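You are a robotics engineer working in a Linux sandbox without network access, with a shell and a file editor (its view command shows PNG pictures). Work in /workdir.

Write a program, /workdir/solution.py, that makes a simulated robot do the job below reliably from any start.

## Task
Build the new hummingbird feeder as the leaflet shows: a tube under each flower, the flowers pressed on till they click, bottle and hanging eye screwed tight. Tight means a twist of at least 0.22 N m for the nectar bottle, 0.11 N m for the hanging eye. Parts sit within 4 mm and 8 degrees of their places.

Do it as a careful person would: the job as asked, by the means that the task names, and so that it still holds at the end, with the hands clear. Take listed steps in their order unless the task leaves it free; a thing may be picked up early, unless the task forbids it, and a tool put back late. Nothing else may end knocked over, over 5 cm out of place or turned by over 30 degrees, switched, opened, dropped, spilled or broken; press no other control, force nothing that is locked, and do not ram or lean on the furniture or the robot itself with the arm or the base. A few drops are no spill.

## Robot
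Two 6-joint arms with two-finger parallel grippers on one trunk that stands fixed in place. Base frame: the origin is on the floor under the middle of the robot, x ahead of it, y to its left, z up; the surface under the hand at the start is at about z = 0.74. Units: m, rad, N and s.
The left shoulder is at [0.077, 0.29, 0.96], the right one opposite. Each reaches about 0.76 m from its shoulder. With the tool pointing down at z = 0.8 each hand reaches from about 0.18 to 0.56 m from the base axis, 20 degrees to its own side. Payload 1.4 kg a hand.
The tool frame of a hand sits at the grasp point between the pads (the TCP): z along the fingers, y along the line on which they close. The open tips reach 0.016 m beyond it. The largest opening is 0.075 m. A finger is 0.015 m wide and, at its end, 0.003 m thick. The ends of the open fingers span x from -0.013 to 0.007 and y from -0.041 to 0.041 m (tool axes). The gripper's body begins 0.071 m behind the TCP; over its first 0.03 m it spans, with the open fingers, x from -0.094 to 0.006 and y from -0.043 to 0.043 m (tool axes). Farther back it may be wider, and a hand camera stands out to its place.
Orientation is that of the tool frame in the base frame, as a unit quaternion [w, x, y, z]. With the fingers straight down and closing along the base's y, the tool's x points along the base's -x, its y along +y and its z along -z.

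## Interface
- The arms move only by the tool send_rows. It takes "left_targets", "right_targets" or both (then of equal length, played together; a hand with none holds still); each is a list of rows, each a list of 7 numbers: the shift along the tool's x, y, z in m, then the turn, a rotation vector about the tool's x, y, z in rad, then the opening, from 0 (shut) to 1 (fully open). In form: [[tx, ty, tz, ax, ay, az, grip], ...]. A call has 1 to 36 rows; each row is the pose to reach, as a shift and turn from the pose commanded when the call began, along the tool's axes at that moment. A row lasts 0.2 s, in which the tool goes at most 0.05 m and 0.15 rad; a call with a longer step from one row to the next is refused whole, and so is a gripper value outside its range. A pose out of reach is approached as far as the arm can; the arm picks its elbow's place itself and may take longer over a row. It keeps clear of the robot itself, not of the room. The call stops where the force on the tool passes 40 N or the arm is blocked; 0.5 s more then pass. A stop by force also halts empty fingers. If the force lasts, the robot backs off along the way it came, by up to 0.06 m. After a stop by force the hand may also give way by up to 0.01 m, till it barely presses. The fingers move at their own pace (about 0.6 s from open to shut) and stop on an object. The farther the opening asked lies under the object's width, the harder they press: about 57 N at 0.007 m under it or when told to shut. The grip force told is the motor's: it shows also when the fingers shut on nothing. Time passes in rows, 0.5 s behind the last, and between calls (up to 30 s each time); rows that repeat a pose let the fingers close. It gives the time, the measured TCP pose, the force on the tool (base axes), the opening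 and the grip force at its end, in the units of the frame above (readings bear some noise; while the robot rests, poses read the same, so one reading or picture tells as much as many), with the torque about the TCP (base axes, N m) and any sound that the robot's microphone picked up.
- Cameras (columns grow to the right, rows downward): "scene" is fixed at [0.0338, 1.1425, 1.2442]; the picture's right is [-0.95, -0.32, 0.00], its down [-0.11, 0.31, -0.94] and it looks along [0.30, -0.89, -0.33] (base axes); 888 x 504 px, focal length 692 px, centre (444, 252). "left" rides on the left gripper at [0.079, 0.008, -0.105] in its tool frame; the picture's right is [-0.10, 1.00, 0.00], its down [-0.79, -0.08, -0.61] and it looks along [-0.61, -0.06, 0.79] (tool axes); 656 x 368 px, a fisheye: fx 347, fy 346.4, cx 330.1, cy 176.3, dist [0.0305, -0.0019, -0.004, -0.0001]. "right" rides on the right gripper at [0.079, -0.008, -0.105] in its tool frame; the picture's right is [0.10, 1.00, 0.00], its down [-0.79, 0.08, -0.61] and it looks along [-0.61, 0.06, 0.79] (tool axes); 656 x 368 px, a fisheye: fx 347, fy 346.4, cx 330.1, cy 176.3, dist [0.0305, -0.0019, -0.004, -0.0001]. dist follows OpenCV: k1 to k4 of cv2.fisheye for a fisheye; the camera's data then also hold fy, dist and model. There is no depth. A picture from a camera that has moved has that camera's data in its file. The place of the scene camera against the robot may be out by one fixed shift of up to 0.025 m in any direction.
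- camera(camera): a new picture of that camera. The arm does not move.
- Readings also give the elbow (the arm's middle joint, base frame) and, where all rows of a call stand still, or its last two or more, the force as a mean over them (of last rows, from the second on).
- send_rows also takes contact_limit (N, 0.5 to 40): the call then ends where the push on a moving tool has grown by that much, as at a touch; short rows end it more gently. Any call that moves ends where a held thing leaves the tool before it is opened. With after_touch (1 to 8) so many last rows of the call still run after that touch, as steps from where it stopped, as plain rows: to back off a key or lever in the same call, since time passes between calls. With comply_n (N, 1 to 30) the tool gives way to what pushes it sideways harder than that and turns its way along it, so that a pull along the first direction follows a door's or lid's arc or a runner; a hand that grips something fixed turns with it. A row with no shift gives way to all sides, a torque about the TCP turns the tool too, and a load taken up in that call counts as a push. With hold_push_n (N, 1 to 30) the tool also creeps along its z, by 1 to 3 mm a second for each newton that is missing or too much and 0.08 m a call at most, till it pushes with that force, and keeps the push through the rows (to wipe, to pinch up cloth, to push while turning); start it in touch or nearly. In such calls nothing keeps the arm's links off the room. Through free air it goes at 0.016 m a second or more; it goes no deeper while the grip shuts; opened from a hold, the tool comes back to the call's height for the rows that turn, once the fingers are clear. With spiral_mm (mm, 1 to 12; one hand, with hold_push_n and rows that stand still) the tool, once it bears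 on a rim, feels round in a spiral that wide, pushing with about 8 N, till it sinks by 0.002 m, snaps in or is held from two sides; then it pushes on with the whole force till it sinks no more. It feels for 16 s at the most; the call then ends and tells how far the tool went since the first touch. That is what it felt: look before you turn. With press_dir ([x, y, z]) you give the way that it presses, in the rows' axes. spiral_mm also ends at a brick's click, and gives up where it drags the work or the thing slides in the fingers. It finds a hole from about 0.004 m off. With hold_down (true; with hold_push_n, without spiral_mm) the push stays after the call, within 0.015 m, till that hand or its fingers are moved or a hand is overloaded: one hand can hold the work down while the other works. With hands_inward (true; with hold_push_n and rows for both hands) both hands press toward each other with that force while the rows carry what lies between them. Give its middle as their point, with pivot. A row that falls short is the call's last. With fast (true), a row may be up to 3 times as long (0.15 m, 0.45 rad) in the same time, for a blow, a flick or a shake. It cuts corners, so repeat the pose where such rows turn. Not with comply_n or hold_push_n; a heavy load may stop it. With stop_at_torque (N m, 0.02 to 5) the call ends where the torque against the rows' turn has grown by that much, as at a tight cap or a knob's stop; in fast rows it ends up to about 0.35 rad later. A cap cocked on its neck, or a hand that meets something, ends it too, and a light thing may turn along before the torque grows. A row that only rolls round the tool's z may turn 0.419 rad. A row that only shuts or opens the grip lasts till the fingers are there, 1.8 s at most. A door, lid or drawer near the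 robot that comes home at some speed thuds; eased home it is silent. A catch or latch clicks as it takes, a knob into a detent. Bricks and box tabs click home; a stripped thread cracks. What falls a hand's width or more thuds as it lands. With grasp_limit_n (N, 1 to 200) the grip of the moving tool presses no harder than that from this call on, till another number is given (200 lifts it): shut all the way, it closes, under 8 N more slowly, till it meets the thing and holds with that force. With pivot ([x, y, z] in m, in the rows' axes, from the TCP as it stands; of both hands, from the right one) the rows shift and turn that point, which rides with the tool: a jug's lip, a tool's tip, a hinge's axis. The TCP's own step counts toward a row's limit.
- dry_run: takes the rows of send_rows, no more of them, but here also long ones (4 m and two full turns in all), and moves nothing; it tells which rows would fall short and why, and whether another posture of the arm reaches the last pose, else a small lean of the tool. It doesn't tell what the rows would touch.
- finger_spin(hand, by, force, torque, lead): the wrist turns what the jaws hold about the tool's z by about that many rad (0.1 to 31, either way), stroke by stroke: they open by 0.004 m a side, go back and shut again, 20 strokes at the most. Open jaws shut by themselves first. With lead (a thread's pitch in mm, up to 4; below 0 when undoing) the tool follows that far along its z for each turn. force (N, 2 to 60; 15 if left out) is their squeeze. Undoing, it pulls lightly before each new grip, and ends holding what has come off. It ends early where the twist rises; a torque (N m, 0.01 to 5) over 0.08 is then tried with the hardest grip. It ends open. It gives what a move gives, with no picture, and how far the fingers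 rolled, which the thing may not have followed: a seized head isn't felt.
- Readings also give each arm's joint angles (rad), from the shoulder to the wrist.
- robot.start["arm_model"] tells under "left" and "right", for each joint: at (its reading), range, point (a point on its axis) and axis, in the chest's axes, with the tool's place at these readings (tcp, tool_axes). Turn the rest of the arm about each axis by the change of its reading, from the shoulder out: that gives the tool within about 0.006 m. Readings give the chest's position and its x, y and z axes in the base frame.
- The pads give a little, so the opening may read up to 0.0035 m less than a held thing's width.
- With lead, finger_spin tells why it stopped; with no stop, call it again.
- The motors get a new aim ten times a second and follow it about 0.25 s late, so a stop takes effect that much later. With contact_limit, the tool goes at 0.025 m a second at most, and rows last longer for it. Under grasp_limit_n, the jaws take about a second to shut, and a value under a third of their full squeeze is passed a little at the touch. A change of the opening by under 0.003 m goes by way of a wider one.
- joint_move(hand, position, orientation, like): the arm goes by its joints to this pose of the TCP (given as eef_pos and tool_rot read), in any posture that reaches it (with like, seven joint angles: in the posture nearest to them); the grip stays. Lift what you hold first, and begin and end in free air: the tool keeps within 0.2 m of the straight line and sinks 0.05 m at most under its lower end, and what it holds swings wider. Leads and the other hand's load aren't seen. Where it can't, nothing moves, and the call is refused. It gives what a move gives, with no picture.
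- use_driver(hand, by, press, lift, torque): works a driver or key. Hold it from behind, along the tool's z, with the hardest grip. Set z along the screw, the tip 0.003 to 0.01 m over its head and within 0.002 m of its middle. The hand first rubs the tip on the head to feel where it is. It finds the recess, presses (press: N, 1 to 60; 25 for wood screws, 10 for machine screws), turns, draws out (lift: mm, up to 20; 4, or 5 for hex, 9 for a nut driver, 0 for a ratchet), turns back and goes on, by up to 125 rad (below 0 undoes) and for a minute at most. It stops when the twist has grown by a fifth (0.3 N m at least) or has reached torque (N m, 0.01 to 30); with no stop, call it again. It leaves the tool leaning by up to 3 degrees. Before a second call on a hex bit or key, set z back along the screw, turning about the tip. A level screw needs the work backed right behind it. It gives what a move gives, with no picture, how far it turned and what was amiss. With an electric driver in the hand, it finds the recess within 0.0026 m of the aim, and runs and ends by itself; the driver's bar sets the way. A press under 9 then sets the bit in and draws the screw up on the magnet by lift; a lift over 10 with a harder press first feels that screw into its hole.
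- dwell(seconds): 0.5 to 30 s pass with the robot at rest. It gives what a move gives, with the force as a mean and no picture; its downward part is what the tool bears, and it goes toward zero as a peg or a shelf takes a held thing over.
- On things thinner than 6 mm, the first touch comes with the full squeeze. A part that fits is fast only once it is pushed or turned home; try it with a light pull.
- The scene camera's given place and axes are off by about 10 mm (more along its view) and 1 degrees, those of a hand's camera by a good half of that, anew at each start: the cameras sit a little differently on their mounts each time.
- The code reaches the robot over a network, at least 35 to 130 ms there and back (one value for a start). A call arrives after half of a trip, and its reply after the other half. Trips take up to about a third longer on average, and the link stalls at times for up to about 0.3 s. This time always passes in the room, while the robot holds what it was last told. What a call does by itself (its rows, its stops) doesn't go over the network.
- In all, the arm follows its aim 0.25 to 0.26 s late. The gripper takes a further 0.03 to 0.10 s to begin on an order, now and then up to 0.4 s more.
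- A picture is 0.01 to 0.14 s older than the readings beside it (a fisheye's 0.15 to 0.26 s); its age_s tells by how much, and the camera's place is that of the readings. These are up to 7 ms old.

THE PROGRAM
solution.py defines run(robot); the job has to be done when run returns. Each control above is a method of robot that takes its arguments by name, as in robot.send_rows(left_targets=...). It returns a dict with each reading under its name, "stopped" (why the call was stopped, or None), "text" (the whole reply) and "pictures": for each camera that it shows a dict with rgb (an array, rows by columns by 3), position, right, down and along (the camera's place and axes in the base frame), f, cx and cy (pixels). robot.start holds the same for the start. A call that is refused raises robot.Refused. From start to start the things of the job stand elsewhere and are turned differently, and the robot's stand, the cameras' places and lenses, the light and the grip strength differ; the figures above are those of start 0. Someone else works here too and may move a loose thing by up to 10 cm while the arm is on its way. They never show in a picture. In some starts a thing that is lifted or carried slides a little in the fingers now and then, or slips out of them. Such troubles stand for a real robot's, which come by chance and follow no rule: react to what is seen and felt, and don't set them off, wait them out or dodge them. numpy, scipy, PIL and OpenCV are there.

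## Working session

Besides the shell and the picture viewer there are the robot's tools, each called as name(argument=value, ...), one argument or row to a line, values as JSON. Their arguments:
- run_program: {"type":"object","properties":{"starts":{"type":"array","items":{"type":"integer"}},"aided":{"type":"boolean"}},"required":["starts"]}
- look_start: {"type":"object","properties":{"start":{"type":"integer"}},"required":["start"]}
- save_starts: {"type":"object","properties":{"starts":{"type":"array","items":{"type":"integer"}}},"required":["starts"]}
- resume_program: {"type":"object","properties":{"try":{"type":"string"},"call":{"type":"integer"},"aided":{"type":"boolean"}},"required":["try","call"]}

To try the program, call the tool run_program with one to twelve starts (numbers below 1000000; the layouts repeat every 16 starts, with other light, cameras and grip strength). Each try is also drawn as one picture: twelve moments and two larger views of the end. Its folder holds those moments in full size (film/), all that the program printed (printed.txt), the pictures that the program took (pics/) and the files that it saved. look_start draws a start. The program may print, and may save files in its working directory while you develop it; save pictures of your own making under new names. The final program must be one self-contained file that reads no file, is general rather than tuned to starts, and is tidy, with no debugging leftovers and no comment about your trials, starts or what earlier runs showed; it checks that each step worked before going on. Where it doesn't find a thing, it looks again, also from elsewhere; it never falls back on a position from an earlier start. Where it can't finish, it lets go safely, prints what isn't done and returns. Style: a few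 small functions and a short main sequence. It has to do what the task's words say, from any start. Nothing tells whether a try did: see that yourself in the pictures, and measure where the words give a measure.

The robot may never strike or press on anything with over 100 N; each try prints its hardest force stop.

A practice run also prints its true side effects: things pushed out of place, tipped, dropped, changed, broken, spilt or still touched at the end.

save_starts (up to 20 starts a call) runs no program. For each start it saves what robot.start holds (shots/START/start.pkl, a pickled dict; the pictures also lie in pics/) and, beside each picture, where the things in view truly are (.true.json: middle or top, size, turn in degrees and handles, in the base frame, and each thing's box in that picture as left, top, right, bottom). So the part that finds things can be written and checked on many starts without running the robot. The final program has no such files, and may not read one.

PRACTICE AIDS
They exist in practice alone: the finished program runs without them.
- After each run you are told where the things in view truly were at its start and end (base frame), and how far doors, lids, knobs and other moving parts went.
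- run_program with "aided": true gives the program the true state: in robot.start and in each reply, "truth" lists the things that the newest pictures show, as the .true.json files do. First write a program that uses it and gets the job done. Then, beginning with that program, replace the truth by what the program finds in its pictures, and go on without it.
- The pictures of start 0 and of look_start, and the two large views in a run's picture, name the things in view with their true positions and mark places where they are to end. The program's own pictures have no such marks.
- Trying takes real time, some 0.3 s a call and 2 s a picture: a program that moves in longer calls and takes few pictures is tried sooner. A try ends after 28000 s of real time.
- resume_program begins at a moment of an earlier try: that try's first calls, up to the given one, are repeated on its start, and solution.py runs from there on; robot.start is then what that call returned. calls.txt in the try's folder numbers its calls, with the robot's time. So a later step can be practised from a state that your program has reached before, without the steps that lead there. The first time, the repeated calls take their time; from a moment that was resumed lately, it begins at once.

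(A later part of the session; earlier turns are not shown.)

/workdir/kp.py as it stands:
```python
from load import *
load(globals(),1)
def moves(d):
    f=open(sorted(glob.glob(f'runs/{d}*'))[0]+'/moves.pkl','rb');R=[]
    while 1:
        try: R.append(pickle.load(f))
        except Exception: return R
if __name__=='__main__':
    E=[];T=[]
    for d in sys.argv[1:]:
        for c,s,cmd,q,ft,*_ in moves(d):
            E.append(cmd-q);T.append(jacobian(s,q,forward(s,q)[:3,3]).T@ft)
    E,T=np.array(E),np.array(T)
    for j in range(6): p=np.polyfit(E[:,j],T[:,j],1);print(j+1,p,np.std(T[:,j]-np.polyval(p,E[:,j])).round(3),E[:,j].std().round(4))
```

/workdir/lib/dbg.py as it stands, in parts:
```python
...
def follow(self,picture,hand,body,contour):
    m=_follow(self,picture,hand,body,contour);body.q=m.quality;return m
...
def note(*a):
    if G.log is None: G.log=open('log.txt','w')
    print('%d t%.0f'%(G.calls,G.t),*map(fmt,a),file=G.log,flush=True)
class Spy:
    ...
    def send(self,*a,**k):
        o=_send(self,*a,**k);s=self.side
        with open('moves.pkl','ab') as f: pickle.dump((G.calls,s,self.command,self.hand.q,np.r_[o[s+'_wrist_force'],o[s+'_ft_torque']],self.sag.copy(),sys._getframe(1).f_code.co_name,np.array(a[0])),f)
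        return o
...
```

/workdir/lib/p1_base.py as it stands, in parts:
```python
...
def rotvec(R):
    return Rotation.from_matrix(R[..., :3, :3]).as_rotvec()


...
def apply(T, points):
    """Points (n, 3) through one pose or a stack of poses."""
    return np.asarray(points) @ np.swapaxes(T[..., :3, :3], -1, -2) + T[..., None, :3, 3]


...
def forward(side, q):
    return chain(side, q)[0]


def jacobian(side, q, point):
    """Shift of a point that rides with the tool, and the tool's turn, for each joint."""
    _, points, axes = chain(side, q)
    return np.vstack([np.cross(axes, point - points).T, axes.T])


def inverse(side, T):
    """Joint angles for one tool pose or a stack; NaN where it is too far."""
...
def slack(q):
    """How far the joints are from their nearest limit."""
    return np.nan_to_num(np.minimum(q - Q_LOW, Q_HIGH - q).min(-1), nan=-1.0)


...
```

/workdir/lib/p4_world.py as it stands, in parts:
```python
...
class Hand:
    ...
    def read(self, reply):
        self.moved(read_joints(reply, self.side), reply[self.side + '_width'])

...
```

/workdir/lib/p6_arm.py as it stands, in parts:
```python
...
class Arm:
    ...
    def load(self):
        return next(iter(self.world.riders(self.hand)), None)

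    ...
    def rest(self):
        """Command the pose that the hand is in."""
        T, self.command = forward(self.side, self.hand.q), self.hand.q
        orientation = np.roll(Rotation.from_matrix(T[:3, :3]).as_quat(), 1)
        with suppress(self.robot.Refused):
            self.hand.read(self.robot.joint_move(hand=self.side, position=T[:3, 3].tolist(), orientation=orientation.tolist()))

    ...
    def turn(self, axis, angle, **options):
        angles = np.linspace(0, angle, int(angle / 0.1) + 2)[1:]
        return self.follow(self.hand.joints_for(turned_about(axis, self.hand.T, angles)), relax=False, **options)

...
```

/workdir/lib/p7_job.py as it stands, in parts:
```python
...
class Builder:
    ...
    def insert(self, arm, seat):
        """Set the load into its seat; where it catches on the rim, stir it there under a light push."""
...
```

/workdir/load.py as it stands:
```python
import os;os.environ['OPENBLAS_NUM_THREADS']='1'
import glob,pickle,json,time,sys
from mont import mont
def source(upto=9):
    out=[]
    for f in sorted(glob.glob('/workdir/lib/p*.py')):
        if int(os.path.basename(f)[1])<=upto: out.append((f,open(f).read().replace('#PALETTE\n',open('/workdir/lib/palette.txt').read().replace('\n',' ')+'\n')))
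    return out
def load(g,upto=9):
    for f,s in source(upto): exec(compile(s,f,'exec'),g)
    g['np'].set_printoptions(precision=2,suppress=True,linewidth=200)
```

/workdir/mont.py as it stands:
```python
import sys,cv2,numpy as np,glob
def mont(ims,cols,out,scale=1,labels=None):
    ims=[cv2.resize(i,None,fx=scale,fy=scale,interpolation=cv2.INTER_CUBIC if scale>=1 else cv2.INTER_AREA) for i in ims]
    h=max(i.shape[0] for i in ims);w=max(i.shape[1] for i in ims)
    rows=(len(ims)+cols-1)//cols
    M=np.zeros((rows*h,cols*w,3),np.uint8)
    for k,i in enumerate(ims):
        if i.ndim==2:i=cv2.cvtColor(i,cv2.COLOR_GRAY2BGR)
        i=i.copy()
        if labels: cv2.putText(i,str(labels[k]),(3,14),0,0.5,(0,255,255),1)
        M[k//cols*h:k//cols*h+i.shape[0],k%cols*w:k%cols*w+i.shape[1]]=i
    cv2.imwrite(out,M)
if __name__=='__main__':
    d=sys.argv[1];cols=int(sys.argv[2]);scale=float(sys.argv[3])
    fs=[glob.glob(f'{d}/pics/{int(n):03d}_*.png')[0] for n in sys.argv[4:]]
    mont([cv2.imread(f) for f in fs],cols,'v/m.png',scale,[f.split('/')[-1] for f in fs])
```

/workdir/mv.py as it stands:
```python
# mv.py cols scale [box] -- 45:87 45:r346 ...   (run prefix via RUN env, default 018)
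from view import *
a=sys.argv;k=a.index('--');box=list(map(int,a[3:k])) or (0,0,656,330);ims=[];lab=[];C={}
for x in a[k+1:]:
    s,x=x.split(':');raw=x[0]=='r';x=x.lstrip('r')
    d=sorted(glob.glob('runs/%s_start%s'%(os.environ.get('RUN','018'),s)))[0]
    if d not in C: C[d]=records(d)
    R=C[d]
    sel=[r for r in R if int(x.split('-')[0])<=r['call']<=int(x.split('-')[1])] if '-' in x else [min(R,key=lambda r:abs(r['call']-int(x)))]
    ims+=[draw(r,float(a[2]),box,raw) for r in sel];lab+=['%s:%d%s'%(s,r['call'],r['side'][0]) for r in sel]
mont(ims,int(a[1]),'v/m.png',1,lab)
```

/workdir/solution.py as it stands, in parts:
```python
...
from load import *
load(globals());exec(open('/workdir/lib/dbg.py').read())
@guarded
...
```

```bash
cd /workdir; cat > di.py <<'EOF'
from kp import *
np.set_printoptions(precision=1,suppress=True,linewidth=200)
for d in sorted(glob.glob('runs/%s*'%sys.argv[1])):
    L=pickle.load(open(d+'/L.pkl','rb'));print(d,open(d+'/log.txt').read()[-400:])
    n=len(L)//3
    for p in range(3):
        for k in dict.fromkeys(x['name'] for x in L):
            X=[x for x in L[p*n:p*n+n] if x['name']==k]
            if k=='p': continue
            E=np.array([x['q']-x['target'] for x in X])*1e3
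            P=np.array([apply(forward('left',x['q']),[[0,0,.035]])[0]-apply(forward('left',x['target']),[[0,0,.035]])[0] for x in X])*1e3
            print(p,'%2s'%k,'mean',E.mean(0),'sd',E.std(0,ddof=1),'tip',P.mean(0),P.std(0,ddof=1),'%.1fs'%np.mean([x['dt'] for x in X]))
EOF
python di.py 019
```

```text
runs/019_start33 ': [0.052, 0.052, 0.027], 'yaw': -146.0, 'tilt': 0, 'foot_top_z': [0.74, 0.767]}, {'name': 'feeder flower', 'centre': [0.511, 0.154, 0.75], 'size': [0.031, 0.029, 0.02], 'yaw': 84.0, 'tilt': 0, 'foot_top_z': [0.74, 0.759]}, {'name': 'feeder flower', 'centre': [0.431, -0.44, 0.75], 'size': [0.031, 0.029, 0.02], 'yaw': -133.0, 'tilt': 0, 'foot_top_z': [0.74, 0.759]}], 'pictures': {}}
137 t313 cpu 2

0  A mean [ 1.9 11.1  1.5  1.2  4.   2.5] sd [1.5 2.8 1.9 2.  1.9 3.3] tip [-2.6 -0.5 -4. ] [0.5 0.7 0.6] 1.0s
0 wA mean [-0.8 -0.4  0.   2.8  1.7  1.7] sd [0.8 0.6 0.4 1.7 2.9 2.7] tip [-0.6 -0.7  0.3] [0.4 0.5 0.2] 1.1s
0  B mean [0.8 8.6 2.4 1.  3.2 2.1] sd [2.2 3.1 5.5 2.3 0.9 3.2] tip [-2.4 -0.8 -3.3] [1.7 0.5 1.1] 1.7s
0  C mean [0.9 5.1 3.4 1.2 0.5 0.3] sd [0.9 1.5 1.6 2.2 1.  0.6] tip [-2.4 -0.2 -2.3] [0.8 0.3 0.5] 1.4s
0  E mean [ 0.2  2.6  8.1 -0.4  1.9 -0.5] sd [3.1 5.7 6.3 3.6 0.8 4.9] tip [-3.2 -1.  -2.4] [1.  1.3 1.3] 0.7s
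0 wE mean [-0.2  0.1 -0.6  1.8 -0.5  0.8] sd [0.8 0.3 1.  1.6 1.8 1.7] tip [-0.3  0.   0.2] [0.6 0.4 0.1] 0.8s
1  A mean [-0.1  5.5  2.5  2.2  1.8 -0. ] sd [0.8 2.1 3.8 1.3 0.8 2.2] tip [-2.2 -0.9 -3.1] [0.7 0.5 0.6] 1.1s
1 wA mean [-0.3 -0.1 -0.6  3.8  2.4  3.3] sd [0.7 0.3 0.4 0.6 1.1 2.1] tip [-0.7 -0.6  0.2] [0.3 0.3 0.1] 1.1s
1  B mean [ 0.4  3.   5.1  0.  -0.2 -0.9] sd [0.4 2.4 3.2 1.5 1.5 0.7] tip [-2.1 -0.2 -2.6] [1.1 0.4 1. ] 1.8s
1  C mean [0.8 6.2 3.2 1.2 1.1 0.4] sd [0.4 2.8 3.4 2.2 0.9 1.2] tip [-2.4 -0.3 -3.6] [0.8 0.2 0.5] 1.6s
1  E mean [-1.3  9.5  5.6  0.8  1.5 -0.9] sd [4.3 8.5 9.  6.5 1.2 5.6] tip [-3.3 -1.6 -5.7] [1.1 2.4 2.5] 0.7s
1 wE mean [ 0.2  0.5 -0.8  3.4  1.5  1.1] sd [0.5 0.8 0.9 2.3 2.2 1.8] tip [-0.7 -0.3 -0. ] [0.6 0.6 0.2] 0.6s
2  A mean [-1.   6.3  5.8  0.9 -0.2 -1. ] sd [0.9 2.8 4.6 2.4 1.1 0.8] tip [-2.8 -1.2 -5.4] [0.6 0.6 1. ] 1.3s
2 wA mean [-0.2 -0.1 -0.2  2.   0.2  1.4] sd [0.7 0.5 0.9 2.  2.4 1.3] tip [-0.4 -0.2 -0. ] [0.7 0.7 0.2] 1.0s
2  B mean [-1.5  2.1  8.4 -2.4 -1.8 -1.1] sd [0.8 2.6 2.  1.1 0.6 0.9] tip [-2.1 -0.9 -3.7] [0.2 0.5 0.8] 2.2s
2  C mean [-0.3  5.6  2.2  1.7 -0.6  0. ] sd [0.7 1.1 3.7 2.7 1.8 0.8] tip [-1.9 -0.4 -3.9] [0.9 0.6 1.4] 1.4s
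2  E mean [-0.6  7.7  4.1  2.6  1.2 -0.7] sd [1.8 5.5 9.7 7.9 0.9 1.5] tip [-2.9 -1.2 -5.7] [1.4 1.1 2.2] 0.8s
2 wE mean [ 0.3  0.1 -1.1  1.8 -0.4  0.2] sd [1.3 1.1 3.3 1.9 1.2 3.1] tip [-0.2  0.2  0.2] [1.2 0.8 0.6] 0.7s
runs/019_start40 d(C)
                                         ~~~~~~^^^
  File "<string>", line 44, in send
  File "/workdir/lib/p6_arm.py", line 49, in send
    raise Mishap(reply['stopped'] or 'a pose was out of reach')
<run_path>.Mishap: stopped in row 2 (left hand): the force on the tool passed its limit at 40 N (the readings are from after the stop); the commanded pose is now the measured one

90 t206 cpu 1

0  A mean [ 2.  12.4  1.3 -0.3  4.5  1.9] sd [1.  3.3 4.2 3.4 0.6 1.9] tip [-2.3 -0.6 -4.5] [0.8 0.2 0.4] 1.0s
0 wA mean [-1.1 -0.2 -0.2  2.   2.3  2.3] sd [1.3 0.6 0.7 2.  2.5 1.7] tip [-0.3 -0.8  0.2] [0.7 0.5 0.2] 1.1s
0  B mean [-1.4  9.3  0.1  0.5  2.5  0.6] sd [1.4 2.1 5.6 3.6 1.  1.3] tip [-1.4 -1.3 -3.1] [1.3 0.5 1.1] 1.7s
0  C mean [-0.6  4.6  4.5 -0.3  0.6 -1. ] sd [1.3 1.6 4.  3.5 2.2 2.2] tip [-2.2 -0.8 -2.4] [0.6 0.4 0.9] 1.4s
0  E mean [-1.4  2.9  7.8 -1.2  1.6  1. ] sd [2.  7.5 9.9 3.9 1.5 1.6] tip [-2.8 -1.4 -2.5] [2.1 0.5 1. ] 0.8s
0 wE mean [ 0.7 -0.3  0.1 -0.9 -0.7  1.9] sd [0.8 0.4 0.5 3.3 1.1 1.4] tip [0.2 0.5 0. ] [0.9 0.5 0.2] 0.8s
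1  A mean [ 0.4 14.9  1.2 -0.7  1.9  1.5] sd [1.4 4.7 7.9 0.1 0.4 1.1] tip [-2.5 -0.6 -7.1] [1.9 0.2 0.2] 1.2s
1 wA mean [ 0.3 -0.5  0.4  1.5  2.4  1.8] sd [0.1 0.4 0.5 4.9 0.7 2.8] tip [-0.4 -0.4  0.1] [1.4 0.5 0.1] 1.1s
1  B mean [ 0.3  4.9  6.1 -3.2  0.3  1.1] sd [0.5 6.7 5.4 2.3 0.1 1. ] tip [-1.8 -0.3 -3.7] [1.3 0.  1.7] 1.7s
1  C mean [ 0.3  5.3  6.1  3.4 -0.8  0.4] sd [3.9 3.4 0.1 4.7 1.1 3.8] tip [-3.8 -0.4 -3.9] [1.5 2.1 1.6] 1.6s
1  E mean [0.2 9.7 4.2 2.5 2.  0.4] sd [ 6.3 12.3  7.6  7.   2.2  5.9] tip [-3.7 -1.  -5.3] [1.2 3.2 3.8] 0.6s
1 wE mean [-0.5 -0.5 -0.   3.5  0.7  2.5] sd [1.3 0.2 0.7 4.5 2.5 1.8] tip [-0.8 -0.4  0.3] [0.9 1.3 0.2] 0.7s
2  A mean [-0.6  3.9 12.6 -3.4  1.6 -0. ] sd [0.  3.7 4.  2.8 0.7 1.6] tip [-3.6 -1.3 -4.9] [0.6 0.3 1.9] 1.1s
2 wA mean [-0.4  0.5 -9.   1.9  2.2  1.6] sd [ 0.5  0.5 10.7  1.   2.   1.4] tip [ 2.4 -0.1  2. ] [3.5 0.8 2.5] 1.1s
2  B mean [-1.6  1.5 16.3 -5.5  0.2  0.1] sd [ 1.1  2.  11.9  3.   2.   1.5] tip [-3.7 -1.5 -4.7] [2.9 1.  2.6] 1.8s
2  C mean [-1.4  2.2 13.4 -2.7  0.4  0.5] sd [1.8 5.7 2.6 3.4 1.4 3.1] tip [-3.7 -1.5 -4.3] [1.  0.9 2.8] 1.6s
2  E mean [-2.   1.4 16.3 -6.9  1.6 -0.5] sd [1.4 6.7 7.4 2.9 0.6 1.3] tip [-3.2 -2.  -4.7] [0.6 0.8 1.3] 0.7s
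2 wE mean [ 0.2  0.8 -4.5  2.3  2.  -0.1] sd [0.4 0.4 3.9 2.3 1.6 1. ] tip [ 0.7 -0.2  0.8] [1.4 0.2 0.8] 0.6s
```

```bash
cd /workdir; cat > di2.py <<'EOF'
from kp import *
np.set_printoptions(precision=1,suppress=True,linewidth=200)
P=[];A=[]
for d in sorted(glob.glob('runs/019*')):
    L=pickle.load(open(d+'/L.pkl','rb'))
    print(L[5]['q']*1e3,L[60]['q']*1e3,L[-1]['q']*1e3,L[-1]['name'],len(L))
    for x in L:
        F=np.array([8,16+17*np.sin(x['q'][1]),15.4,16,14.3,14.7])*MM
        if x['name']=='p':
            k=(x['C'][0]-x['target'])/F;P.append((len(x['C'])-1,*k,*(x['q']-x['q0'])*1e3))
P=np.array(P)
for n in (1,2):
  for j in range(5):
    m=P[:,0]==n;o=np.argsort(P[m,1+j]);print(n,j+1,' '.join('%.1f:%.0f'%t for t in zip(P[m,1+j][o],P[m,7+j][o])))
for c in (129,202,235,305,1210,1270):
    M=[m for m in moves('018_start36') if m[0]<=c+2 and m[1]=='left'][-2:]
    print(c,[(m[0],m[3].round(2),forward('left',m[3])[:3,3].round(3)) for m in M])
EOF
python di2.py; python mv.py 3 0.9 -- 36:61-135
```

```text
[ 200.6  614.3 1608.6  933.7    3.5    2.1] [ 192.8  897.1 1098.4  988.6    1.2   -6.7] [ 185.9 1061.5 1008.9  835.8  -40.3  -26.3] p 132
[ 198.9  614.4 1606.8  931.8    4.8    2.1] [ 187.6  887.  1122.1  972.1    0.   -12.4] [ 180.6 1031.1 1163.8  968.8  -16.8  -16. ] p 86
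1 1 -2.7:-6 -2.7:-5 -2.4:-5 -2.4:-2 -2.4:1 -2.4:0 -2.2:-0 -2.2:-2 -2.0:1 -2.0:-1 -1.8:-1 -1.7:-1 -1.7:-1 -1.2:-2 -1.2:-0 -1.2:-2 -1.2:-1 -0.9:2 -0.9:-1 0.9:-2 0.9:-3 1.0:-2 1.2:-1 1.2:-1 1.3:1 1.3:1 1.4:-2 1.4:0 1.5:0 1.8:-1 1.8:-1 1.9:-1 2.2:1 2.3:-1
1 2 -2.6:-19 -2.6:-9 -2.4:-19 -1.6:0 -1.4:0 -1.4:3 -1.3:-0 -1.3:1 -1.2:0 -1.2:-0 -0.9:0 -0.9:-1 -0.9:1 1.3:3 1.3:1 1.5:15 1.6:2 1.6:1 1.6:2 1.6:4 1.7:7 1.7:3 1.8:5 1.8:18 1.9:14 1.9:13 1.9:17 1.9:25 2.3:33 2.3:35 2.4:12 2.4:13 2.6:38 2.6:33
1 3 -2.6:-7 -2.6:-11 -1.9:-5 -1.9:-5 -1.9:-7 -1.9:-2 -1.8:-8 -1.6:-1 -1.6:1 -1.6:-2 -1.4:-1 -1.4:-1 -1.3:1 -1.2:-1 -1.0:-1 -1.0:1 -0.9:-2 -0.9:-2 -0.9:-8 0.8:0 0.8:2 1.0:-0 1.4:-0 1.4:1 2.1:12 2.1:19 2.3:11 2.3:11 2.4:8 2.5:10 2.7:12 2.7:4 2.8:24 2.8:11
1 4 -2.2:-3 -2.2:-11 -2.1:-3 -2.1:-4 -1.9:-0 -1.9:-2 -1.8:-1 -1.3:1 -1.3:-1 -1.3:-0 -1.3:-2 -1.3:1 -1.3:-0 -1.2:-8 -1.2:1 -1.1:-4 -1.1:-4 -1.1:1 -0.9:-4 0.8:3 0.8:3 1.2:3 1.2:7 1.4:7 1.4:6 1.6:4 1.6:4 1.8:1 1.8:16 2.0:5 2.0:5 2.4:10 2.4:9 2.6:19
1 5 -2.5:-4 -2.3:-5 -2.3:-4 -2.3:-7 -2.1:-8 -2.0:-2 -2.0:-3 -2.0:-2 -2.0:-2 -1.8:-5 -1.7:-3 -1.7:-3 -1.7:-1 -1.6:-2 -1.6:0 -1.4:-0 -1.4:-0 -1.3:-0 -1.3:0 -1.0:-1 1.1:0 1.1:1 1.3:1 1.4:2 1.4:1 1.5:2 1.8:3 1.8:3 2.0:1 2.0:2 2.4:5 2.4:4 2.7:6 2.7:7
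2 1 -2.5:-8 -2.4:-6 -2.4:-7 -2.4:-6 -2.4:-3 -2.4:0 -2.3:-4 -2.3:-4 -2.1:-1 -2.1:-1 -1.8:-2 -1.8:-4 -1.3:-3 -1.2:-2 -1.2:-2 -1.0:-1 -0.9:-1 -0.9:-1 1.0:-2 1.0:0 1.1:-0 1.1:-0 1.1:-1 1.3:-0 1.4:1 1.6:1 1.6:0 2.0:-2 2.0:2 2.1:0 2.1:-1 2.1:1 2.1:2 2.7:6
2 2 -2.8:-32 -2.6:-23 -2.6:-22 -2.3:-26 -2.3:-25 -2.1:-12 -2.1:-22 -1.7:-12 -1.7:-5 -1.6:-3 -1.5:-5 -1.4:-2 -1.4:0 -1.4:-2 -1.0:0 -1.0:0 -0.9:-1 -0.9:0 1.2:4 1.3:8 1.3:6 1.5:19 1.5:24 1.5:18 1.6:13 1.6:23 1.6:17 1.7:23 1.7:15 1.9:31 2.0:31 2.0:29 2.1:28 2.7:43
2 3 -2.8:-12 -2.2:-16 -2.2:-25 -2.1:-13 -1.9:-5 -1.6:-3 -1.6:-6 -1.6:-4 -1.5:-5 -1.5:-0 -1.4:-2 -1.2:-2 -1.2:-2 1.0:4 1.0:0 1.2:2 1.2:0 1.5:4 1.5:8 1.6:7 1.6:21 1.6:17 1.6:4 1.8:15 1.9:5 1.9:9 2.0:5 2.0:17 2.4:16 2.4:12 2.5:19 2.5:17 2.7:25 2.7:14
2 4 -2.8:-13 -2.8:-5 -2.5:-17 -2.5:-11 -2.5:-12 -2.5:-14 -2.3:-13 -2.3:-13 -2.1:-9 -2.1:-8 -2.0:-15 -2.0:-12 -1.8:-7 -1.8:-16 -1.8:-7 -1.8:-5 -1.5:-5 -1.1:-5 -1.1:-3 -1.1:-0 -1.1:1 0.9:4 1.0:7 1.1:4 1.6:10 1.6:8 1.7:10 1.7:16 1.8:10 1.9:15 2.0:14 2.7:15 2.7:15 2.7:14
2 5 -2.8:-15 -2.8:-17 -2.6:-12 -2.5:-12 -2.3:-8 -2.3:-7 -1.8:-7 -1.8:-6 -1.8:-8 -1.6:-3 -1.6:-6 -1.4:-6 -1.3:-3 -1.3:-3 -1.3:-2 -1.2:-1 -1.2:-2 0.8:1 0.8:0 0.9:1 0.9:2 1.0:-0 1.0:-1 1.0:0 1.0:-1 1.2:4 1.2:-0 1.9:9 1.9:6 2.0:9 2.0:8 2.4:11 2.4:11 2.5:11
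129 [(130, array([ 0.3,  0.9,  0.6,  1.2,  0. , -0.7]), array([0.6, 0.4, 1. ])), (131, array([ 0.6, -0. ,  1.9,  1.2,  0. ,  1.5]), array([0.3, 0.5, 1. ]))]
202 [(203, array([ 0.3,  0.9,  0.6,  1.2,  0. , -0.6]), array([0.6, 0.4, 0.9])), (204, array([ 0.6, -0. ,  1.9,  1.2,  0. ,  1.5]), array([0.3, 0.5, 1. ]))]
235 [(232, array([-0.3,  0.9,  0.6,  1.2,  0. , -1.1]), array([0.6, 0.1, 1. ])), (236, array([ 0.6, -0. ,  1.9,  1.2,  0. ,  1.5]), array([0.3, 0.5, 1. ]))]
305 [(306, array([0.3, 0.9, 0.6, 1.2, 0. , 0. ]), array([0.6, 0.5, 1. ])), (307, array([ 0.6, -0. ,  1.9,  1.2,  0. ,  1.5]), array([0.3, 0.5, 1. ]))]
1210 [(1211, array([ 0.3,  0.9,  0.6,  1.2,  0. , -0.4]), array([0.6, 0.4, 0.9])), (1212, array([ 0.6, -0. ,  1.9,  1.2,  0. ,  1.5]), array([0.3, 0.5, 1. ]))]
1270 [(1265, array([-0.3,  0.4,  1.4,  1.2,  0. ,  1.2]), array([0.4, 0.2, 1. ])), (1267, array([-0.3,  0.9,  0.5,  1.1,  0. ,  0. ]), array([0.6, 0.2, 1. ]))]
```

View /workdir/runs/018_start36/film.png

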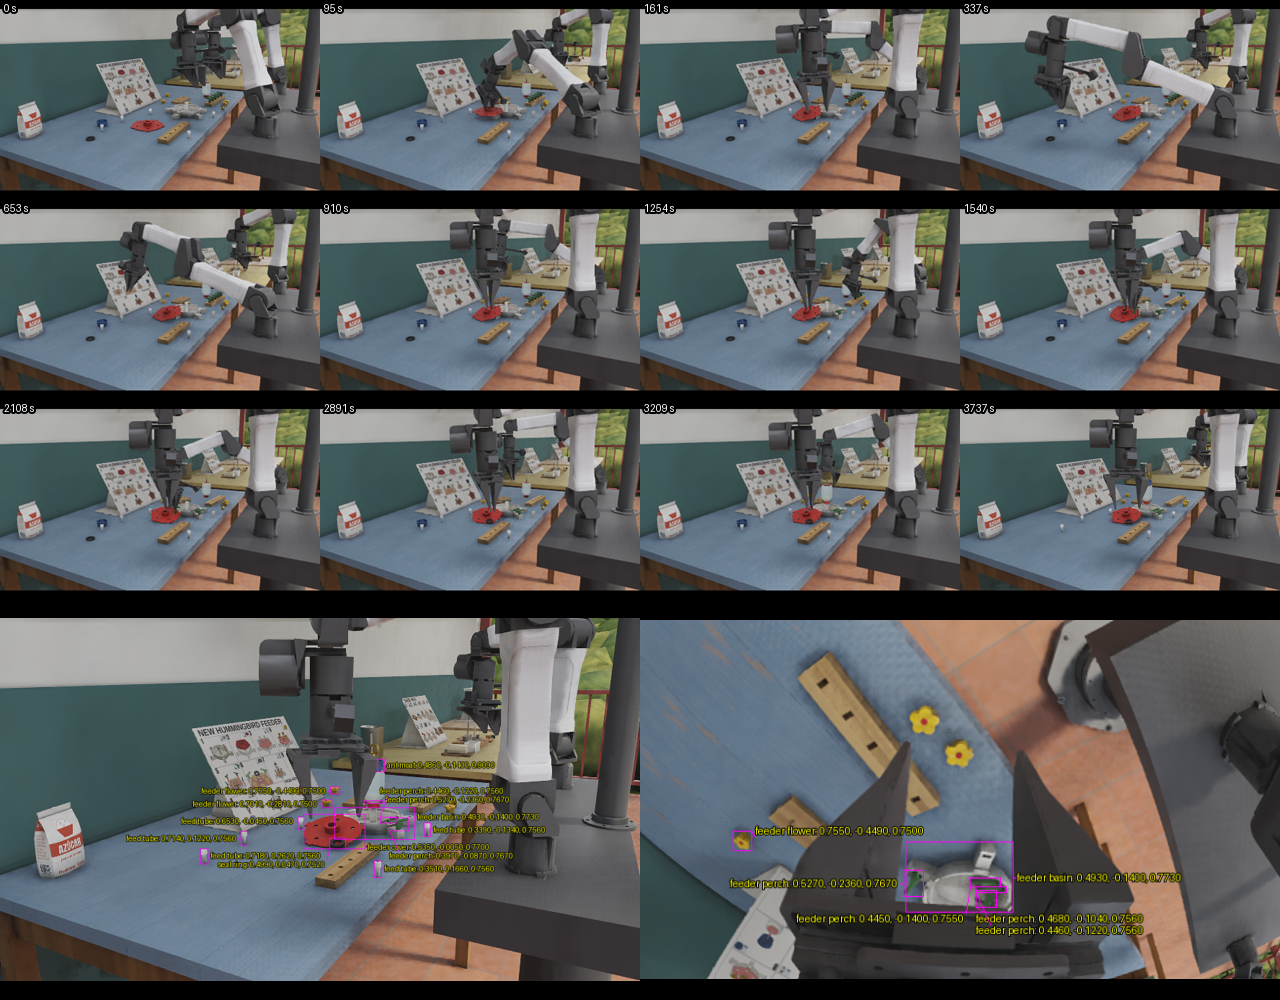

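```bash
cd /workdir; cat > ph.py <<'EOF'
from kp import *
np.set_printoptions(precision=2,suppress=True,linewidth=200)
import collections
H=collections.Counter();X=[]
for d in sorted(glob.glob('runs/018_start*')):
    last={}
    for c,s,cmd,q,ft,sag,name,C in moves(d[5:]):
        if name=='follow' and len(C)>4:
            dq=np.diff(C[:-3],axis=0);m=(abs(dq[:,2])>0.03)&(dq[:,1]*dq[:,2]<0)
            if m.any():
                k=np.where(m,C[1:-3,2],9).argmin();H[(round(C[1+k,2],1),dq[k,2]>0)]+=1
        J=jacobian(s,q,forward(s,q)[:3,3]);X.append((q[2],norm(ft[:3]),norm(np.linalg.solve(J.T,(cmd-q)*[80,80,80,40,10,10])[:3])))
print(sorted((float(a),bool(b),n) for (a,b),n in H.items() if a<1.1))
X=np.array(X)
for lo in np.arange(0.3,1.3,0.1):
    m=(X[:,0]>lo)&(X[:,0]<lo+.1);print('%.1f'%lo,m.sum(),np.percentile(X[m,1],[50,95,100]),np.percentile(X[m,2],[50,95]))
EOF
python ph.py; grep -h "passed its limit" runs/018_start*/log.txt | grep reply | cut -c1-100; grep -c "reply.*passed its limit" runs/018_start*/log.txt; awk '$1>=425 && $1<=556' runs/018_start38/log.txt | cut -c1-140
```

```text
[(0.3, False, 2), (0.4, False, 21), (0.4, True, 1), (0.5, False, 42), (0.5, True, 10), (0.6, False, 69), (0.6, True, 40), (0.7, False, 80), (0.7, True, 84), (0.8, False, 110), (0.8, True, 79), (0.9, False, 73), (0.9, True, 127), (1.0, False, 94), (1.0, True, 94)]
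0.3 11 [4.52 6.16 6.44] [285.14 954.72]
0.4 67 [ 3.98 11.1  16.  ] [ 95.61 460.98]
0.5 180 [ 3.83  9.7  31.23] [ 45.93 276.9 ]
0.6 301 [ 3.01  8.01 11.29] [25.36 86.78]
0.7 443 [ 2.95  7.38 10.28] [11.75 32.17]
0.8 1884 [ 3.85  8.64 13.46] [ 9.95 26.42]
0.9 2015 [ 2.58  6.8  12.26] [ 7.   26.35]
1.0 1103 [2.45 6.08 9.77] [ 6.25 17.91]
1.1 1312 [ 2.25  6.07 11.66] [ 6.23 19.04]
1.2 1255 [ 1.92  7.63 11.37] [ 5.18 15.71]
128 t340   reply send_rows stopped in row 12 (left hand): the force on the tool passed its limit at 
201 t559   reply send_rows stopped in row 11 (left hand): the force on the tool passed its limit at 
234 t653   reply send_rows stopped in row 25 (left hand): the force on the tool passed its limit at 
304 t864   reply send_rows stopped in row 5 (left hand): the force on the tool passed its limit at 4
1209 t2348   reply send_rows stopped in row 10 (left hand): the force on the tool passed its limit a
1269 t2522   reply send_rows stopped in row 9 (left hand): the force on the tool passed its limit at
1271 t2526   reply send_rows stopped in row 10 (left hand): the force on the tool passed its limit a
1611 t3266   reply send_rows stopped in row 12 (left hand): the force on the tool passed its limit a
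1614 t3270   reply send_rows stopped in row 8 (left hand): the force on the tool passed its limit at
552 t866   reply send_rows stopped in row 4 (right hand): the force on the tool passed its limit at 
769 t1762   reply send_rows stopped in row 15 (left hand): the force on the tool passed its limit at
816 t1902   reply send_rows stopped in row 15 (left hand): the force on the tool passed its limit at
863 t2041   reply send_rows stopped in row 13 (left hand): the force on the tool passed its limit at
892 t2130   reply send_rows stopped in row 14 (left hand): the force on the tool passed its limit at
939 t2271   reply send_rows stopped in row 18 (left hand): the force on the tool passed its limit at
968 t2361   reply send_rows stopped in row 16 (left hand): the force on the tool passed its limit at
999 t2456   reply send_rows stopped in row 16 (left hand): the force on the tool passed its limit at
runs/018_start32/log.txt:0
runs/018_start33/log.txt:0
runs/018_start34/log.txt:0
runs/018_start35/log.txt:0
runs/018_start36/log.txt:9
runs/018_start38/log.txt:1
runs/018_start39/log.txt:0
runs/018_start40/log.txt:0
runs/018_start41/log.txt:0
runs/018_start42/log.txt:0
runs/018_start43/log.txt:0
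runs/018_start45/log.txt:7
432 t684   held w 28.3 [3.3 0.0 19.9] q0.87
443 t702   reply send_rows  {'heard': 'snap'}
476 t740 MISHAP the basin does not show where it was
479 t750   reply send_rows  {'heard': 'pop'}
481 t752   reply send_rows  {'heard': 'thud'}
495 t775   reply send_rows  {'heard': 'pop'}
504 t800 PICK flower(583 -397 749 l0 h47 c2) right tilt 14 w30 o49 cost 0.9
518 t826   held w 28.5 [2.2 0.0 23.4] q0.91
551 t865   down 2.5 [-2.4 -0.7 0.3]
552 t866   reply send_rows stopped in row 4 (right hand): the force on the tool passed its limit at 40 N (the readings are from after the st
553 t867   reply joint_move  {'stops so far': '1, the hardest at 40 N'}
553 t867 MISHAP stopped in row 4 (right hand): the force on the tool passed its limit at 40 N (the readings are from after the stop); the co
554 t868   reply send_rows  {'stops so far': '1, the hardest at 40 N'}
555 t871   reply send_rows  {'stops so far': '1, the hardest at 40 N'}
556 t876   reply send_rows  {'stops so far': '1, the hardest at 40 N'}
```

```bash
cd /workdir; cat > dev_exp.py <<'EOF'
import sys;sys.path.insert(0,'/workdir')
from load import *
load(globals());exec(open('/workdir/lib/dbg.py').read())
@guarded
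def run(robot):
    b=Builder(robot);a=b.arms['left'];h=a.hand;a.opening=0.033;rng=np.random.default_rng(int(robot.start['left_eef_pos'][0]*1e4));L=[]
    def F(q): return np.array([8,16+17*np.sin(q[1]),15.4,16,14.3,14.7])*MM
    B=np.array([0,-5,-3.3,-1,0,0])*MM
    def go(name,C,target):
        q0,c0,t0=h.q,a.command,time.time()
        try: o=a.send(np.array(C)+B)
        except Mishap: return note('stop',name)
        L.append(dict(name=name,C=np.array(C),q0=q0,c0=c0,q=h.q,target=target,dt=time.time()-t0,t=o['t'],p=p));pickle.dump(L,open('L.pkl','wb'))
    def wave(a0,a1,n,rep=1): return np.repeat(np.linspace(a0,np.ones(6)*a1,n)*(-1)**np.arange(n)[:,None],rep,0)
    A1=np.array([3,1.7,2.2,2.2,2.8,2.8]);A2=np.array([2,1.35,1.6,1.6,1.9,1.9]);op=np.array([1,1,-1,1,1,1]);ip=np.array([1,1,1,-1,1,1])
    S={'V1':wave(A1,1,10)*ip,'V2':wave(A1,1,10)*op,'V3':wave(A1*1.15,.9,14)*ip,'V4':wave(A1,1,10),'V5':wave(A2,.85,6,2)*ip,'V6':wave(A2,.85,6,2)*op}
    for p,(r,tilt) in enumerate(((0.36,0),(0.47,0.17),(0.55,0.36))):
        T=at(.06,.3,0.86)@turn(z=0.2)@at(r)@turn(y=-tilt)@DOWN
        q=inverse('left',T);a.follow(np.linspace(h.q,q,10)[1:])
        J=jacobian('left',q,T[:3,3]);f=F(q)
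        for rep in range(5):
            for k,w in S.items():
                t=q+np.linalg.solve(J,np.r_[rng.normal(0,0.003,3),0,0,0])
                go(k,[*(t+w*f),t],t)
                if k in ('V1','V2') and rep<2: t=h.q;go('s'+k,[*(t+w[0]*f*(-1)**np.arange(rep,rep+5)[:,None]),t],t)
                d=np.linalg.solve(J,[0,0,-.005,0,0,0])
                if k=='V3': t=h.q;go('dl',[*(t+np.array([.5,1,1,1])[:,None]*d+np.sign(d)*f),t+d],t+d)
                if k=='V4': go('dd',[*(t+np.linspace(0,1.5,8).clip(0,1)[:,None]*d+wave(A1*.9,1.2,8)*ip*f),t+d],h.q+d)
    T=at(.42,.3,0.86)@DOWN;a.follow(np.linspace(h.q,inverse('left',T),10)[1:]);a.rest();T0=forward('left',a.command);R=[]
    while len(R)<450:
        y,z,yaw,tilt=rng.uniform([-0.2,0.76,-3,-0.5],[0.6,0.86,3,0.8])
        P=[at(x,y,z)@turn(z=yaw)@turn(y=-tilt)@DOWN for x in np.linspace(0.38,0.14,5)]
        if slack(inverse('left',np.array(P[:4]))).min()<0.03: continue
        rows=[[*S[:3,3].tolist(),*rotvec(S).tolist(),0.44] for S in (inv(T0)@P[0],inv(T0)@P[-1])]
        try: o=robot.r.dry_run(left_targets=rows)
        except Exception as e: o={'text':'EXC '+str(e)}
        R.append((y,z,yaw,tilt,o['text'][:600]))
    pickle.dump(R,open('R.pkl','wb'))
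EOF
cp dev_exp.py solution.py; cat > tab.py <<'EOF'
import sys,glob,re,os
for kind in sys.argv[2:]:
  print(kind)
  for d in sorted(glob.glob('runs/%s_start*'%sys.argv[1])):
    out=[];cur=None
    for a in open(d+'/log.txt'):
        m=re.search(r'PICK (\w+).* (\w)\w+ tilt (-?\d+) w(\d+).*cost (\S+)',a)
        if m:
            cur=None
            if m[1]==kind: cur=['%s%s%s/%s:'%(m[2],m[3],'W' if kind=='perch' and m[4]=='56' else '',m[5])];out.append(cur)
        elif cur:
            if re.search(r'down [1-9]',a): cur.append('d')
            if 'stirred' in a: cur.append('s')
            if 'MISHAP' in a: cur.append('!')
            if 'after' in a: cur.append('+')
    print(' ',d[-2:],' '.join(''.join(c) for c in out[:9]))
EOF
python tab.py 018 flower perch ring moat
```

```text
flower
  32 r7/0.7:d+ r7/0.7:dsds+ r7/0.7:d+ r21/1.0:d+
  33 r0/0.6:d+ l7/0.7:dsdsdsds! l7/0.7:d+ r7/0.7:ds+ r14/0.7:! r35/1.4:dsds+
  34 r7/0.6:dsdsdsd+ r0/0.7:d+ r-7/1.6:dsd+
  35 r28/1.2:! r28/1.2:! r28/1.2:! r28/1.2:! r28/1.2:! r28/1.2:d+ r35/1.4:d+ r49/2.1:ds! l14/0.9:dsdsdsds!
  36 
  38 r7/0.7:d+ l7/0.7:d+ r14/0.8:dsdsds+ r21/1.2:! r14/0.9:d+!+ l14/0.8:! r14/0.8:! r14/0.8:! r14/0.8:!
  39 r7/0.7:dsdsdsds+
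  40 r7/0.6:dsds+ r7/0.7:d+ r7/0.9:dsdsd+ l-21/3.2:d+ l42/4.5:! l42/4.4:! l42/4.3:! l42/4.3:! l42/4.3:!
  41 r7/0.7:d+ l7/0.7:ds+ r7/0.7:d+ r7/0.7:ds+ r21/1.0:dsdsdsd+
  42 r7/0.7:ds+ r7/0.7:d+ r14/1.1:dsds! r0/0.7:ds+ r28/1.2:d+ r28/1.2:dsds! r7/0.7:dsdsdsds! r7/0.7:d+
  43 r0/0.7:ds+ r14/0.8:dsd+ r7/0.8:dsd+
  45 
perch
  32 r7/0.1:dsdsd+ r7/0.1:d+ r7/0.1:d+ r7/0.2:d+ r14W/0.7:d+
  33 r7/0.1:dsds+ r7/0.1:d+ l7/0.2:d+ r7/0.3:dsdsdsds! r7/0.3:ds+ r21/0.3:dsdsdsds! r-28W/8.0: l21/0.3:! l7/0.2:dsdsdsds!
  34 r7/0.1:d+ r7/0.1:d+ r21/0.3:dsdsdsds! r7/0.3:dsd+ r21/0.3:dsdsdsds! r21/0.3:dsdsdsds! r21/0.3:dsdsdsds! r21/0.3:dsdsdsds! r21/0.3:dsdsdsds!
  35 r7/0.1:d+ r14/0.1:d+ r7/0.3:ds+ l28/0.5:! l7/0.1:d+ l42/1.1:! l14/0.2:dsdsdsds! l14/0.2:dsdsdsds! l14/0.2:dsdsdsds!
  36 r7/0.1:d+ r7/0.1:d+ r14/0.2:ds! r14/0.2:dsdsdsds! r14/0.2:dsdsdsds!+!+
  38 r7/0.1:dsd+ r21/0.2:dsdsd+ r7/0.2:ds+ l28/0.5:! l28/0.5:! l28/0.5:! l28/0.5:! l28/0.5:! l28/0.5:!
  39 r7/0.1:d+ r7/0.1:dsd+ r14/0.3:dsdsdsds! r14/0.3:dsdsdsds! r14/0.3:dsdsdsds! r14/0.3:d+ r21/0.3:dsdsdsds! r21/0.3:dsdsdsds+ r21W/7.7:
  40 r7/0.1:dsd+ r7/0.1:d+ l0/0.3:d+ l21W/0.7:d+ r21W/1.0:dsd+
  41 r7/0.1:d+ r7/0.1:dsds+ r14/0.2:dsd+ l21/0.3:! l7/0.1:d+ r-21/1.0:dsdsdsds! r14/0.3:d+
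  42 r7/0.1:dsds+ r7/0.1:d+ r14/0.2:! r14/0.2:d+ r7/0.3:d+ r21W/0.8:dsdsd+
  43 r7/0.1:d+ r7/0.1:dsd+ r7/0.2:dssdsdsds! r7/0.2:dsdsdsds! r7/0.2:! r7/0.2:dsdsdsds! r7/0.3:dsd+ r0/0.4:d+ r7W/3.7:
  45 r7/0.1:d+ r7/0.1:dsd+ r7W/0.8:dsd+
ring
  32 l7/0.8:d+
  33 l7/0.7:d+
  34 l7/0.8:dsd+
  35 l7/0.8:!
  36 l35/1.4:+!++!+ l35/1.4:! l35/1.2:! r21/0.9:! r21/0.9:! r21/0.9:! r21/0.9:! r21/0.9:! r21/0.9:!
  38 l7/0.8:! l7/0.8:! l7/0.8:! l7/0.8:! l7/0.8:! l7/0.8:! l7/0.8:! l7/0.8:! l7/0.8:!
  39 l14/0.8:d+
  40 l7/0.8:d+
  41 l21/0.8:d+
  42 l42/1.4:d+
  43 l21/0.8:ds+
  45 l14/0.8:! l14/0.8:! l14/0.8:! l14/0.8:! l14/0.8:! l14/0.8:! l14/0.8:! l14/0.8:! l14/0.8:!
moat
  32 l35/0.9:! l14/0.6:d+
  33 l7/0.5:d+
  34 
  35 
  36 l56/2.8:+!++!+ l-21/1.7:ds+
  38 
  39 
  40 l7/0.5:d+
  41 l14/0.5:d+
  42 
  43 
  45 l21/0.6:! l21/0.6:d!+!++!++!++!++!++!++!+!
```

run_program(
  starts=[33,45],
  aided=true,
)

```text
start 33: the program ran to its end; ended at 471 s after 587 calls; force stops 0; side effects: none; picture: runs/020_start33/film.png
truly, at the start (base frame, m): feeder basin middle [0.511, -0.006, 0.773], turned -92.0 degrees; feeder cover middle [0.623, 0.323, 0.751], turned 153.0 degrees; feed tube middle [0.378, 0.1, 0.756], turned -114.0 degrees; feeder perch middle [0.318, -0.11, 0.765], turned -88.0 degrees; feed tube middle [0.45, 0.185, 0.756], turned -119.0 degrees; feeder perch middle [0.319, -0.156, 0.765], turned -88.0 degrees; feed tube middle [0.364, 0.143, 0.756], turned 53.0 degrees; feeder perch middle [0.321, -0.202, 0.765], turned -88.0 degrees; feed tube middle [0.387, 0.458, 0.756], turned -46.0 degrees; feeder perch middle [0.322, -0.248, 0.765], turned -88.0 degrees; feed tube middle [0.358, 0.044, 0.756], turned -11.0 degrees; feeder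 perch middle [0.323, -0.294, 0.765], turned -88.0 degrees; seal ring middle [0.296, 0.318, 0.743], turned 3.0 degrees; ant moat middle [0.463, 0.459, 0.753], turned -146.0 degrees; feeder flower middle [0.511, 0.154, 0.75], turned 84.0 degrees; feeder flower middle [0.431, -0.44, 0.75], turned -133.0 degrees
truly, at the end (base frame, m): feeder basin middle [0.511, -0.006, 0.773], turned -92.0 degrees; feeder cover middle [0.623, 0.323, 0.751], turned 153.0 degrees; feed tube middle [0.378, 0.1, 0.756], turned -114.0 degrees; feeder perch middle [0.318, -0.11, 0.765], turned -88.0 degrees; feed tube middle [0.45, 0.185, 0.756], turned -119.0 degrees; feeder perch middle [0.319, -0.156, 0.765], turned -88.0 degrees; feed tube middle [0.364, 0.143, 0.756], turned 53.0 degrees; feeder perch middle [0.321, -0.202, 0.765], turned -88.0 degrees; feed tube middle [0.387, 0.458, 0.756], turned -46.0 degrees; feeder perch middle [0.322, -0.248, 0.765], turned -88.0 degrees; feed tube middle [0.358, 0.044, 0.756], turned -11.0 degrees; feeder perch middle [0.323, -0.294, 0.765], turned -88.0 degrees; seal ring middle [0.296, 0.318, 0.743], turned 3.0 degrees; ant moat middle [0.463, 0.459, 0.753], turned -146.0 degrees; feeder flower middle [0.511, 0.154, 0.75], turned 84.0 degrees; feeder flower middle [0.431, -0.44, 0.75], turned -133.0 degrees

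start 45: the program ran to its end; ended at 503 s after 587 calls; force stops 0; side effects: none; picture: runs/020_start45/film.png
truly, at the start (base frame, m): feeder basin middle [0.405, -0.075, 0.773], turned -89.0 degrees; feeder cover middle [0.535, 0.175, 0.751], turned -89.0 degrees; feed tube middle [0.456, 0.297, 0.756], turned -166.0 degrees; feeder perch middle [0.308, -0.278, 0.765], turned -89.0 degrees; feed tube middle [0.331, 0.339, 0.756], turned 46.0 degrees; feeder perch middle [0.309, -0.324, 0.765], turned -89.0 degrees; feed tube middle [0.563, 0.325, 0.756], turned 87.0 degrees; feeder perch middle [0.309, -0.371, 0.765], turned -90.0 degrees; feed tube middle [0.422, 0.23, 0.756], turned 54.0 degrees; feeder perch middle [0.311, -0.416, 0.765], turned -89.0 degrees; feed tube middle [0.249, 0.106, 0.756], turned -28.0 degrees; feeder perch middle [0.312, -0.462, 0.765], turned -89.0 degrees; seal ring middle [0.261, 0.375, 0.743], turned -33.0 degrees; ant moat middle [0.372, 0.399, 0.753], turned 111.0 degrees; feeder flower middle [0.246, -0.02, 0.75], turned 115.0 degrees; feeder flower middle [0.567, -0.239, 0.75], turned 96.0 degrees
truly, at the end (base frame, m): feeder basin middle [0.405, -0.075, 0.773], turned -89.0 degrees; feeder cover middle [0.535, 0.175, 0.751], turned -89.0 degrees; feed tube middle [0.456, 0.297, 0.756], turned -166.0 degrees; feeder perch middle [0.308, -0.278, 0.765], turned -89.0 degrees; feed tube middle [0.331, 0.339, 0.756], turned 46.0 degrees; feeder perch middle [0.309, -0.324, 0.765], turned -89.0 degrees; feed tube middle [0.563, 0.325, 0.756], turned 87.0 degrees; feeder perch middle [0.309, -0.371, 0.765], turned -90.0 degrees; feed tube middle [0.422, 0.23, 0.756], turned 54.0 degrees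; feeder perch middle [0.311, -0.416, 0.765], turned -89.0 degrees; feed tube middle [0.249, 0.106, 0.756], turned -28.0 degrees; feeder perch middle [0.312, -0.462, 0.765], turned -89.0 degrees; seal ring middle [0.261, 0.375, 0.743], turned -33.0 degrees; ant moat middle [0.372, 0.399, 0.753], turned 111.0 degrees; feeder flower middle [0.246, -0.02, 0.75], turned 115.0 degrees; feeder flower middle [0.567, -0.239, 0.75], turned 96.0 degrees
```

```bash
cd /workdir; cat > di.py <<'EOF'
from kp import *
np.set_printoptions(precision=1,suppress=True,linewidth=200)
LL=[pickle.load(open(d+'/L.pkl','rb')) for d in sorted(glob.glob('runs/%s*'%sys.argv[1]))]
for k in dict.fromkeys(x['name'] for x in LL[0]):
    print(k,end=' ');S=[];SE=[]
    for L in LL:
        for p in range(3):
            X=[x for x in L if x['name']==k and x['p']==p]
            if len(X)<2: continue
            E=np.array([x['q']-x['target'] for x in X])*1e3
            P=np.array([apply(forward('left',x['q']),[[0,0,.035]])[0]-apply(forward('left',x['target']),[[0,0,.035]])[0] for x in X])*1e3
            print(P.mean(0),end='');S.append(P.var(0,ddof=1));SE.append(E.var(0,ddof=1))
    print('\n     sd',np.sqrt(np.mean(S,0)),np.sqrt(np.mean(SE,0)))
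EOF
python di.py 020; grep -h stop runs/020*/log.txt | cut -c1-80; python -c "
import pickle
R=pickle.load(open('runs/020_start33/R.pkl','rb'))
for r in R[:5]: print(r)"
```

```text
V1 [-0.5 -0.  -0.5][-0.1  0.4  1.7][-0.1  0.5  0. ][ 0.7 -0.   0.1][ 0.2 -0.2  1.2][0.  0.3 2.3]
     sd [2.2 0.7 4.4] [ 1.3  5.5 11.1  5.8  1.1  1.5]
sV1 [-0.2 -0.2 -0.7][ 0.5 -0.5  0.4][1.  1.2 1.6][-0.  -0.2  0.3][-0.7 -0.2  0.2][0.2 0.7 4.8]
     sd [0.9 0.6 1.2] [3.3 4.5 7.1 5.7 7.7 7.7]
V2 [ 0.3 -0.  -1.2][0.5 0.7 3.6][-1.9  0.6 -4.3][ 0.5 -0.3  1. ][-2.2 -0.4 -4. ][-0.5  0.9  1.1]
     sd [2.3 1.4 4.5] [ 2.4 10.8 15.3  7.6  1.2  3.3]
sV2 [-0.1 -0.4 -0. ][0.3 0.3 0.1][-0.5  0.3 -0.5][ 0.1  0.1 -0.1][-1.7 -0.  -1.6][ 0.6 -0.3  3.1]
     sd [2.5 0.9 4.7] [ 1.8  4.1 12.5  6.3  6.5  6.1]
V3 [ 0.5 -0.4  0.7][0.5 0.5 0.8][0.  0.1 0.7][-0.4 -0.4  0.6][1.2 0.5 3.2][-1.2  0.2 -2. ]
     sd [2.5 0.6 4. ] [ 1.   3.  11.9  4.1  1.   0.9]
dl [2.  0.4 0.6][ 0.6  0.1 -0.6][0.9 0.5 4.6][0.6 0.4 2.1][0.  0.1 0.7][-1.4  0.  -1.8]
     sd [1.  0.3 1.5] [0.6 3.4 7.4 4.6 0.7 0.4]
V4 [-0.1 -0.1  0.4][0.9 0.4 2.1][0.3 0.8 0.7][0.1 0.1 0.6][-0.7 -0.1 -0. ][1.1 0.3 2.6]
     sd [1.9 0.7 4.2] [1.2 6.6 6.6 4.9 1.1 1.3]
dd [2.5 0.3 3.7][ 0.2 -0.1  0.9][-0.2 -0.5  0.6][ 0.9 -0.   3.4][0.4 0.7 2.1][-0.4  0.3  0.2]
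     sd [2.3 0.7 5.8] [1.3 8.  7.9 4.1 1.6 1.5]
V5 [ 0.1 -0.2  1. ][0.3 0.7 1.3][-0.1  0.3  0.4][-0.8 -0.3  0.2][ 0.6 -0.1  1.5][-0.8  0.5 -0.2]
     sd [1.5 0.6 2.1] [0.9 5.6 7.5 4.6 0.9 1.1]
V6 [ 0.7 -0.1  0.1][-0.3  0.1 -0.2][-0.5  0.3 -1.2][ 0.3 -0.1  0.3][-0.7 -0.6 -1.4][-3.1 -0.8 -6.1]
     sd [1.1 0.6 2.1] [1.3 4.5 7.6 3.4 1.4 1.7]
(np.float64(0.4752868492582036), np.float64(0.7704476270140348), np.float64(-0.26090098345881607), np.float64(0.7936848293686276), "left hand would fall short: row 2 (row 2: the arm would meet the robot's body; short by 0.03 m and 0.0 rad; no clear posture reaches the last pose from here; it does with the tool turned by [-0.07, 0.209, -0.14] rad about the base axes)")
(np.float64(0.0010366102064665594), np.float64(0.7752802193307712), np.float64(-2.0768845039666766), np.float64(-0.40043349694357505), 'left hand would fall short: row 1, 2 (row 1: the arm would meet the other arm; short by 0.12 m and 0.803 rad; no clear posture reaches the last pose from here)')
(np.float64(0.5203987690433391), np.float64(0.8143757423357055), np.float64(-0.5654363742682733), np.float64(0.6428227352188458), 'left hand would fall short: row 2 (row 2: joint 6 at its end (1 is at the shoulder); short by 0.016 m and 0.0 rad; no clear posture reaches the last pose from here; it does with the tool turned by [-0.017, 0.244, -0.105] rad about the base axes)')
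(np.float64(0.34386186285793), np.float64(0.8380306867099807), np.float64(-0.6664528159109806), np.float64(-0.34973045597742247), "left hand would fall short: row 2 (row 2: the arm would meet the robot's body; short by 0.047 m and 0.0 rad; no clear posture reaches the last pose from here)")
(np.float64(-0.049077173617830455), np.float64(0.7659797881713897), np.float64(-0.7740435535542955), np.float64(0.2057096225913705), 'left hand would fall short: row 1, 2 (row 1: the arm would meet the other arm; short by 0.097 m and 0.227 rad; no clear posture reaches the last pose from here)')
```

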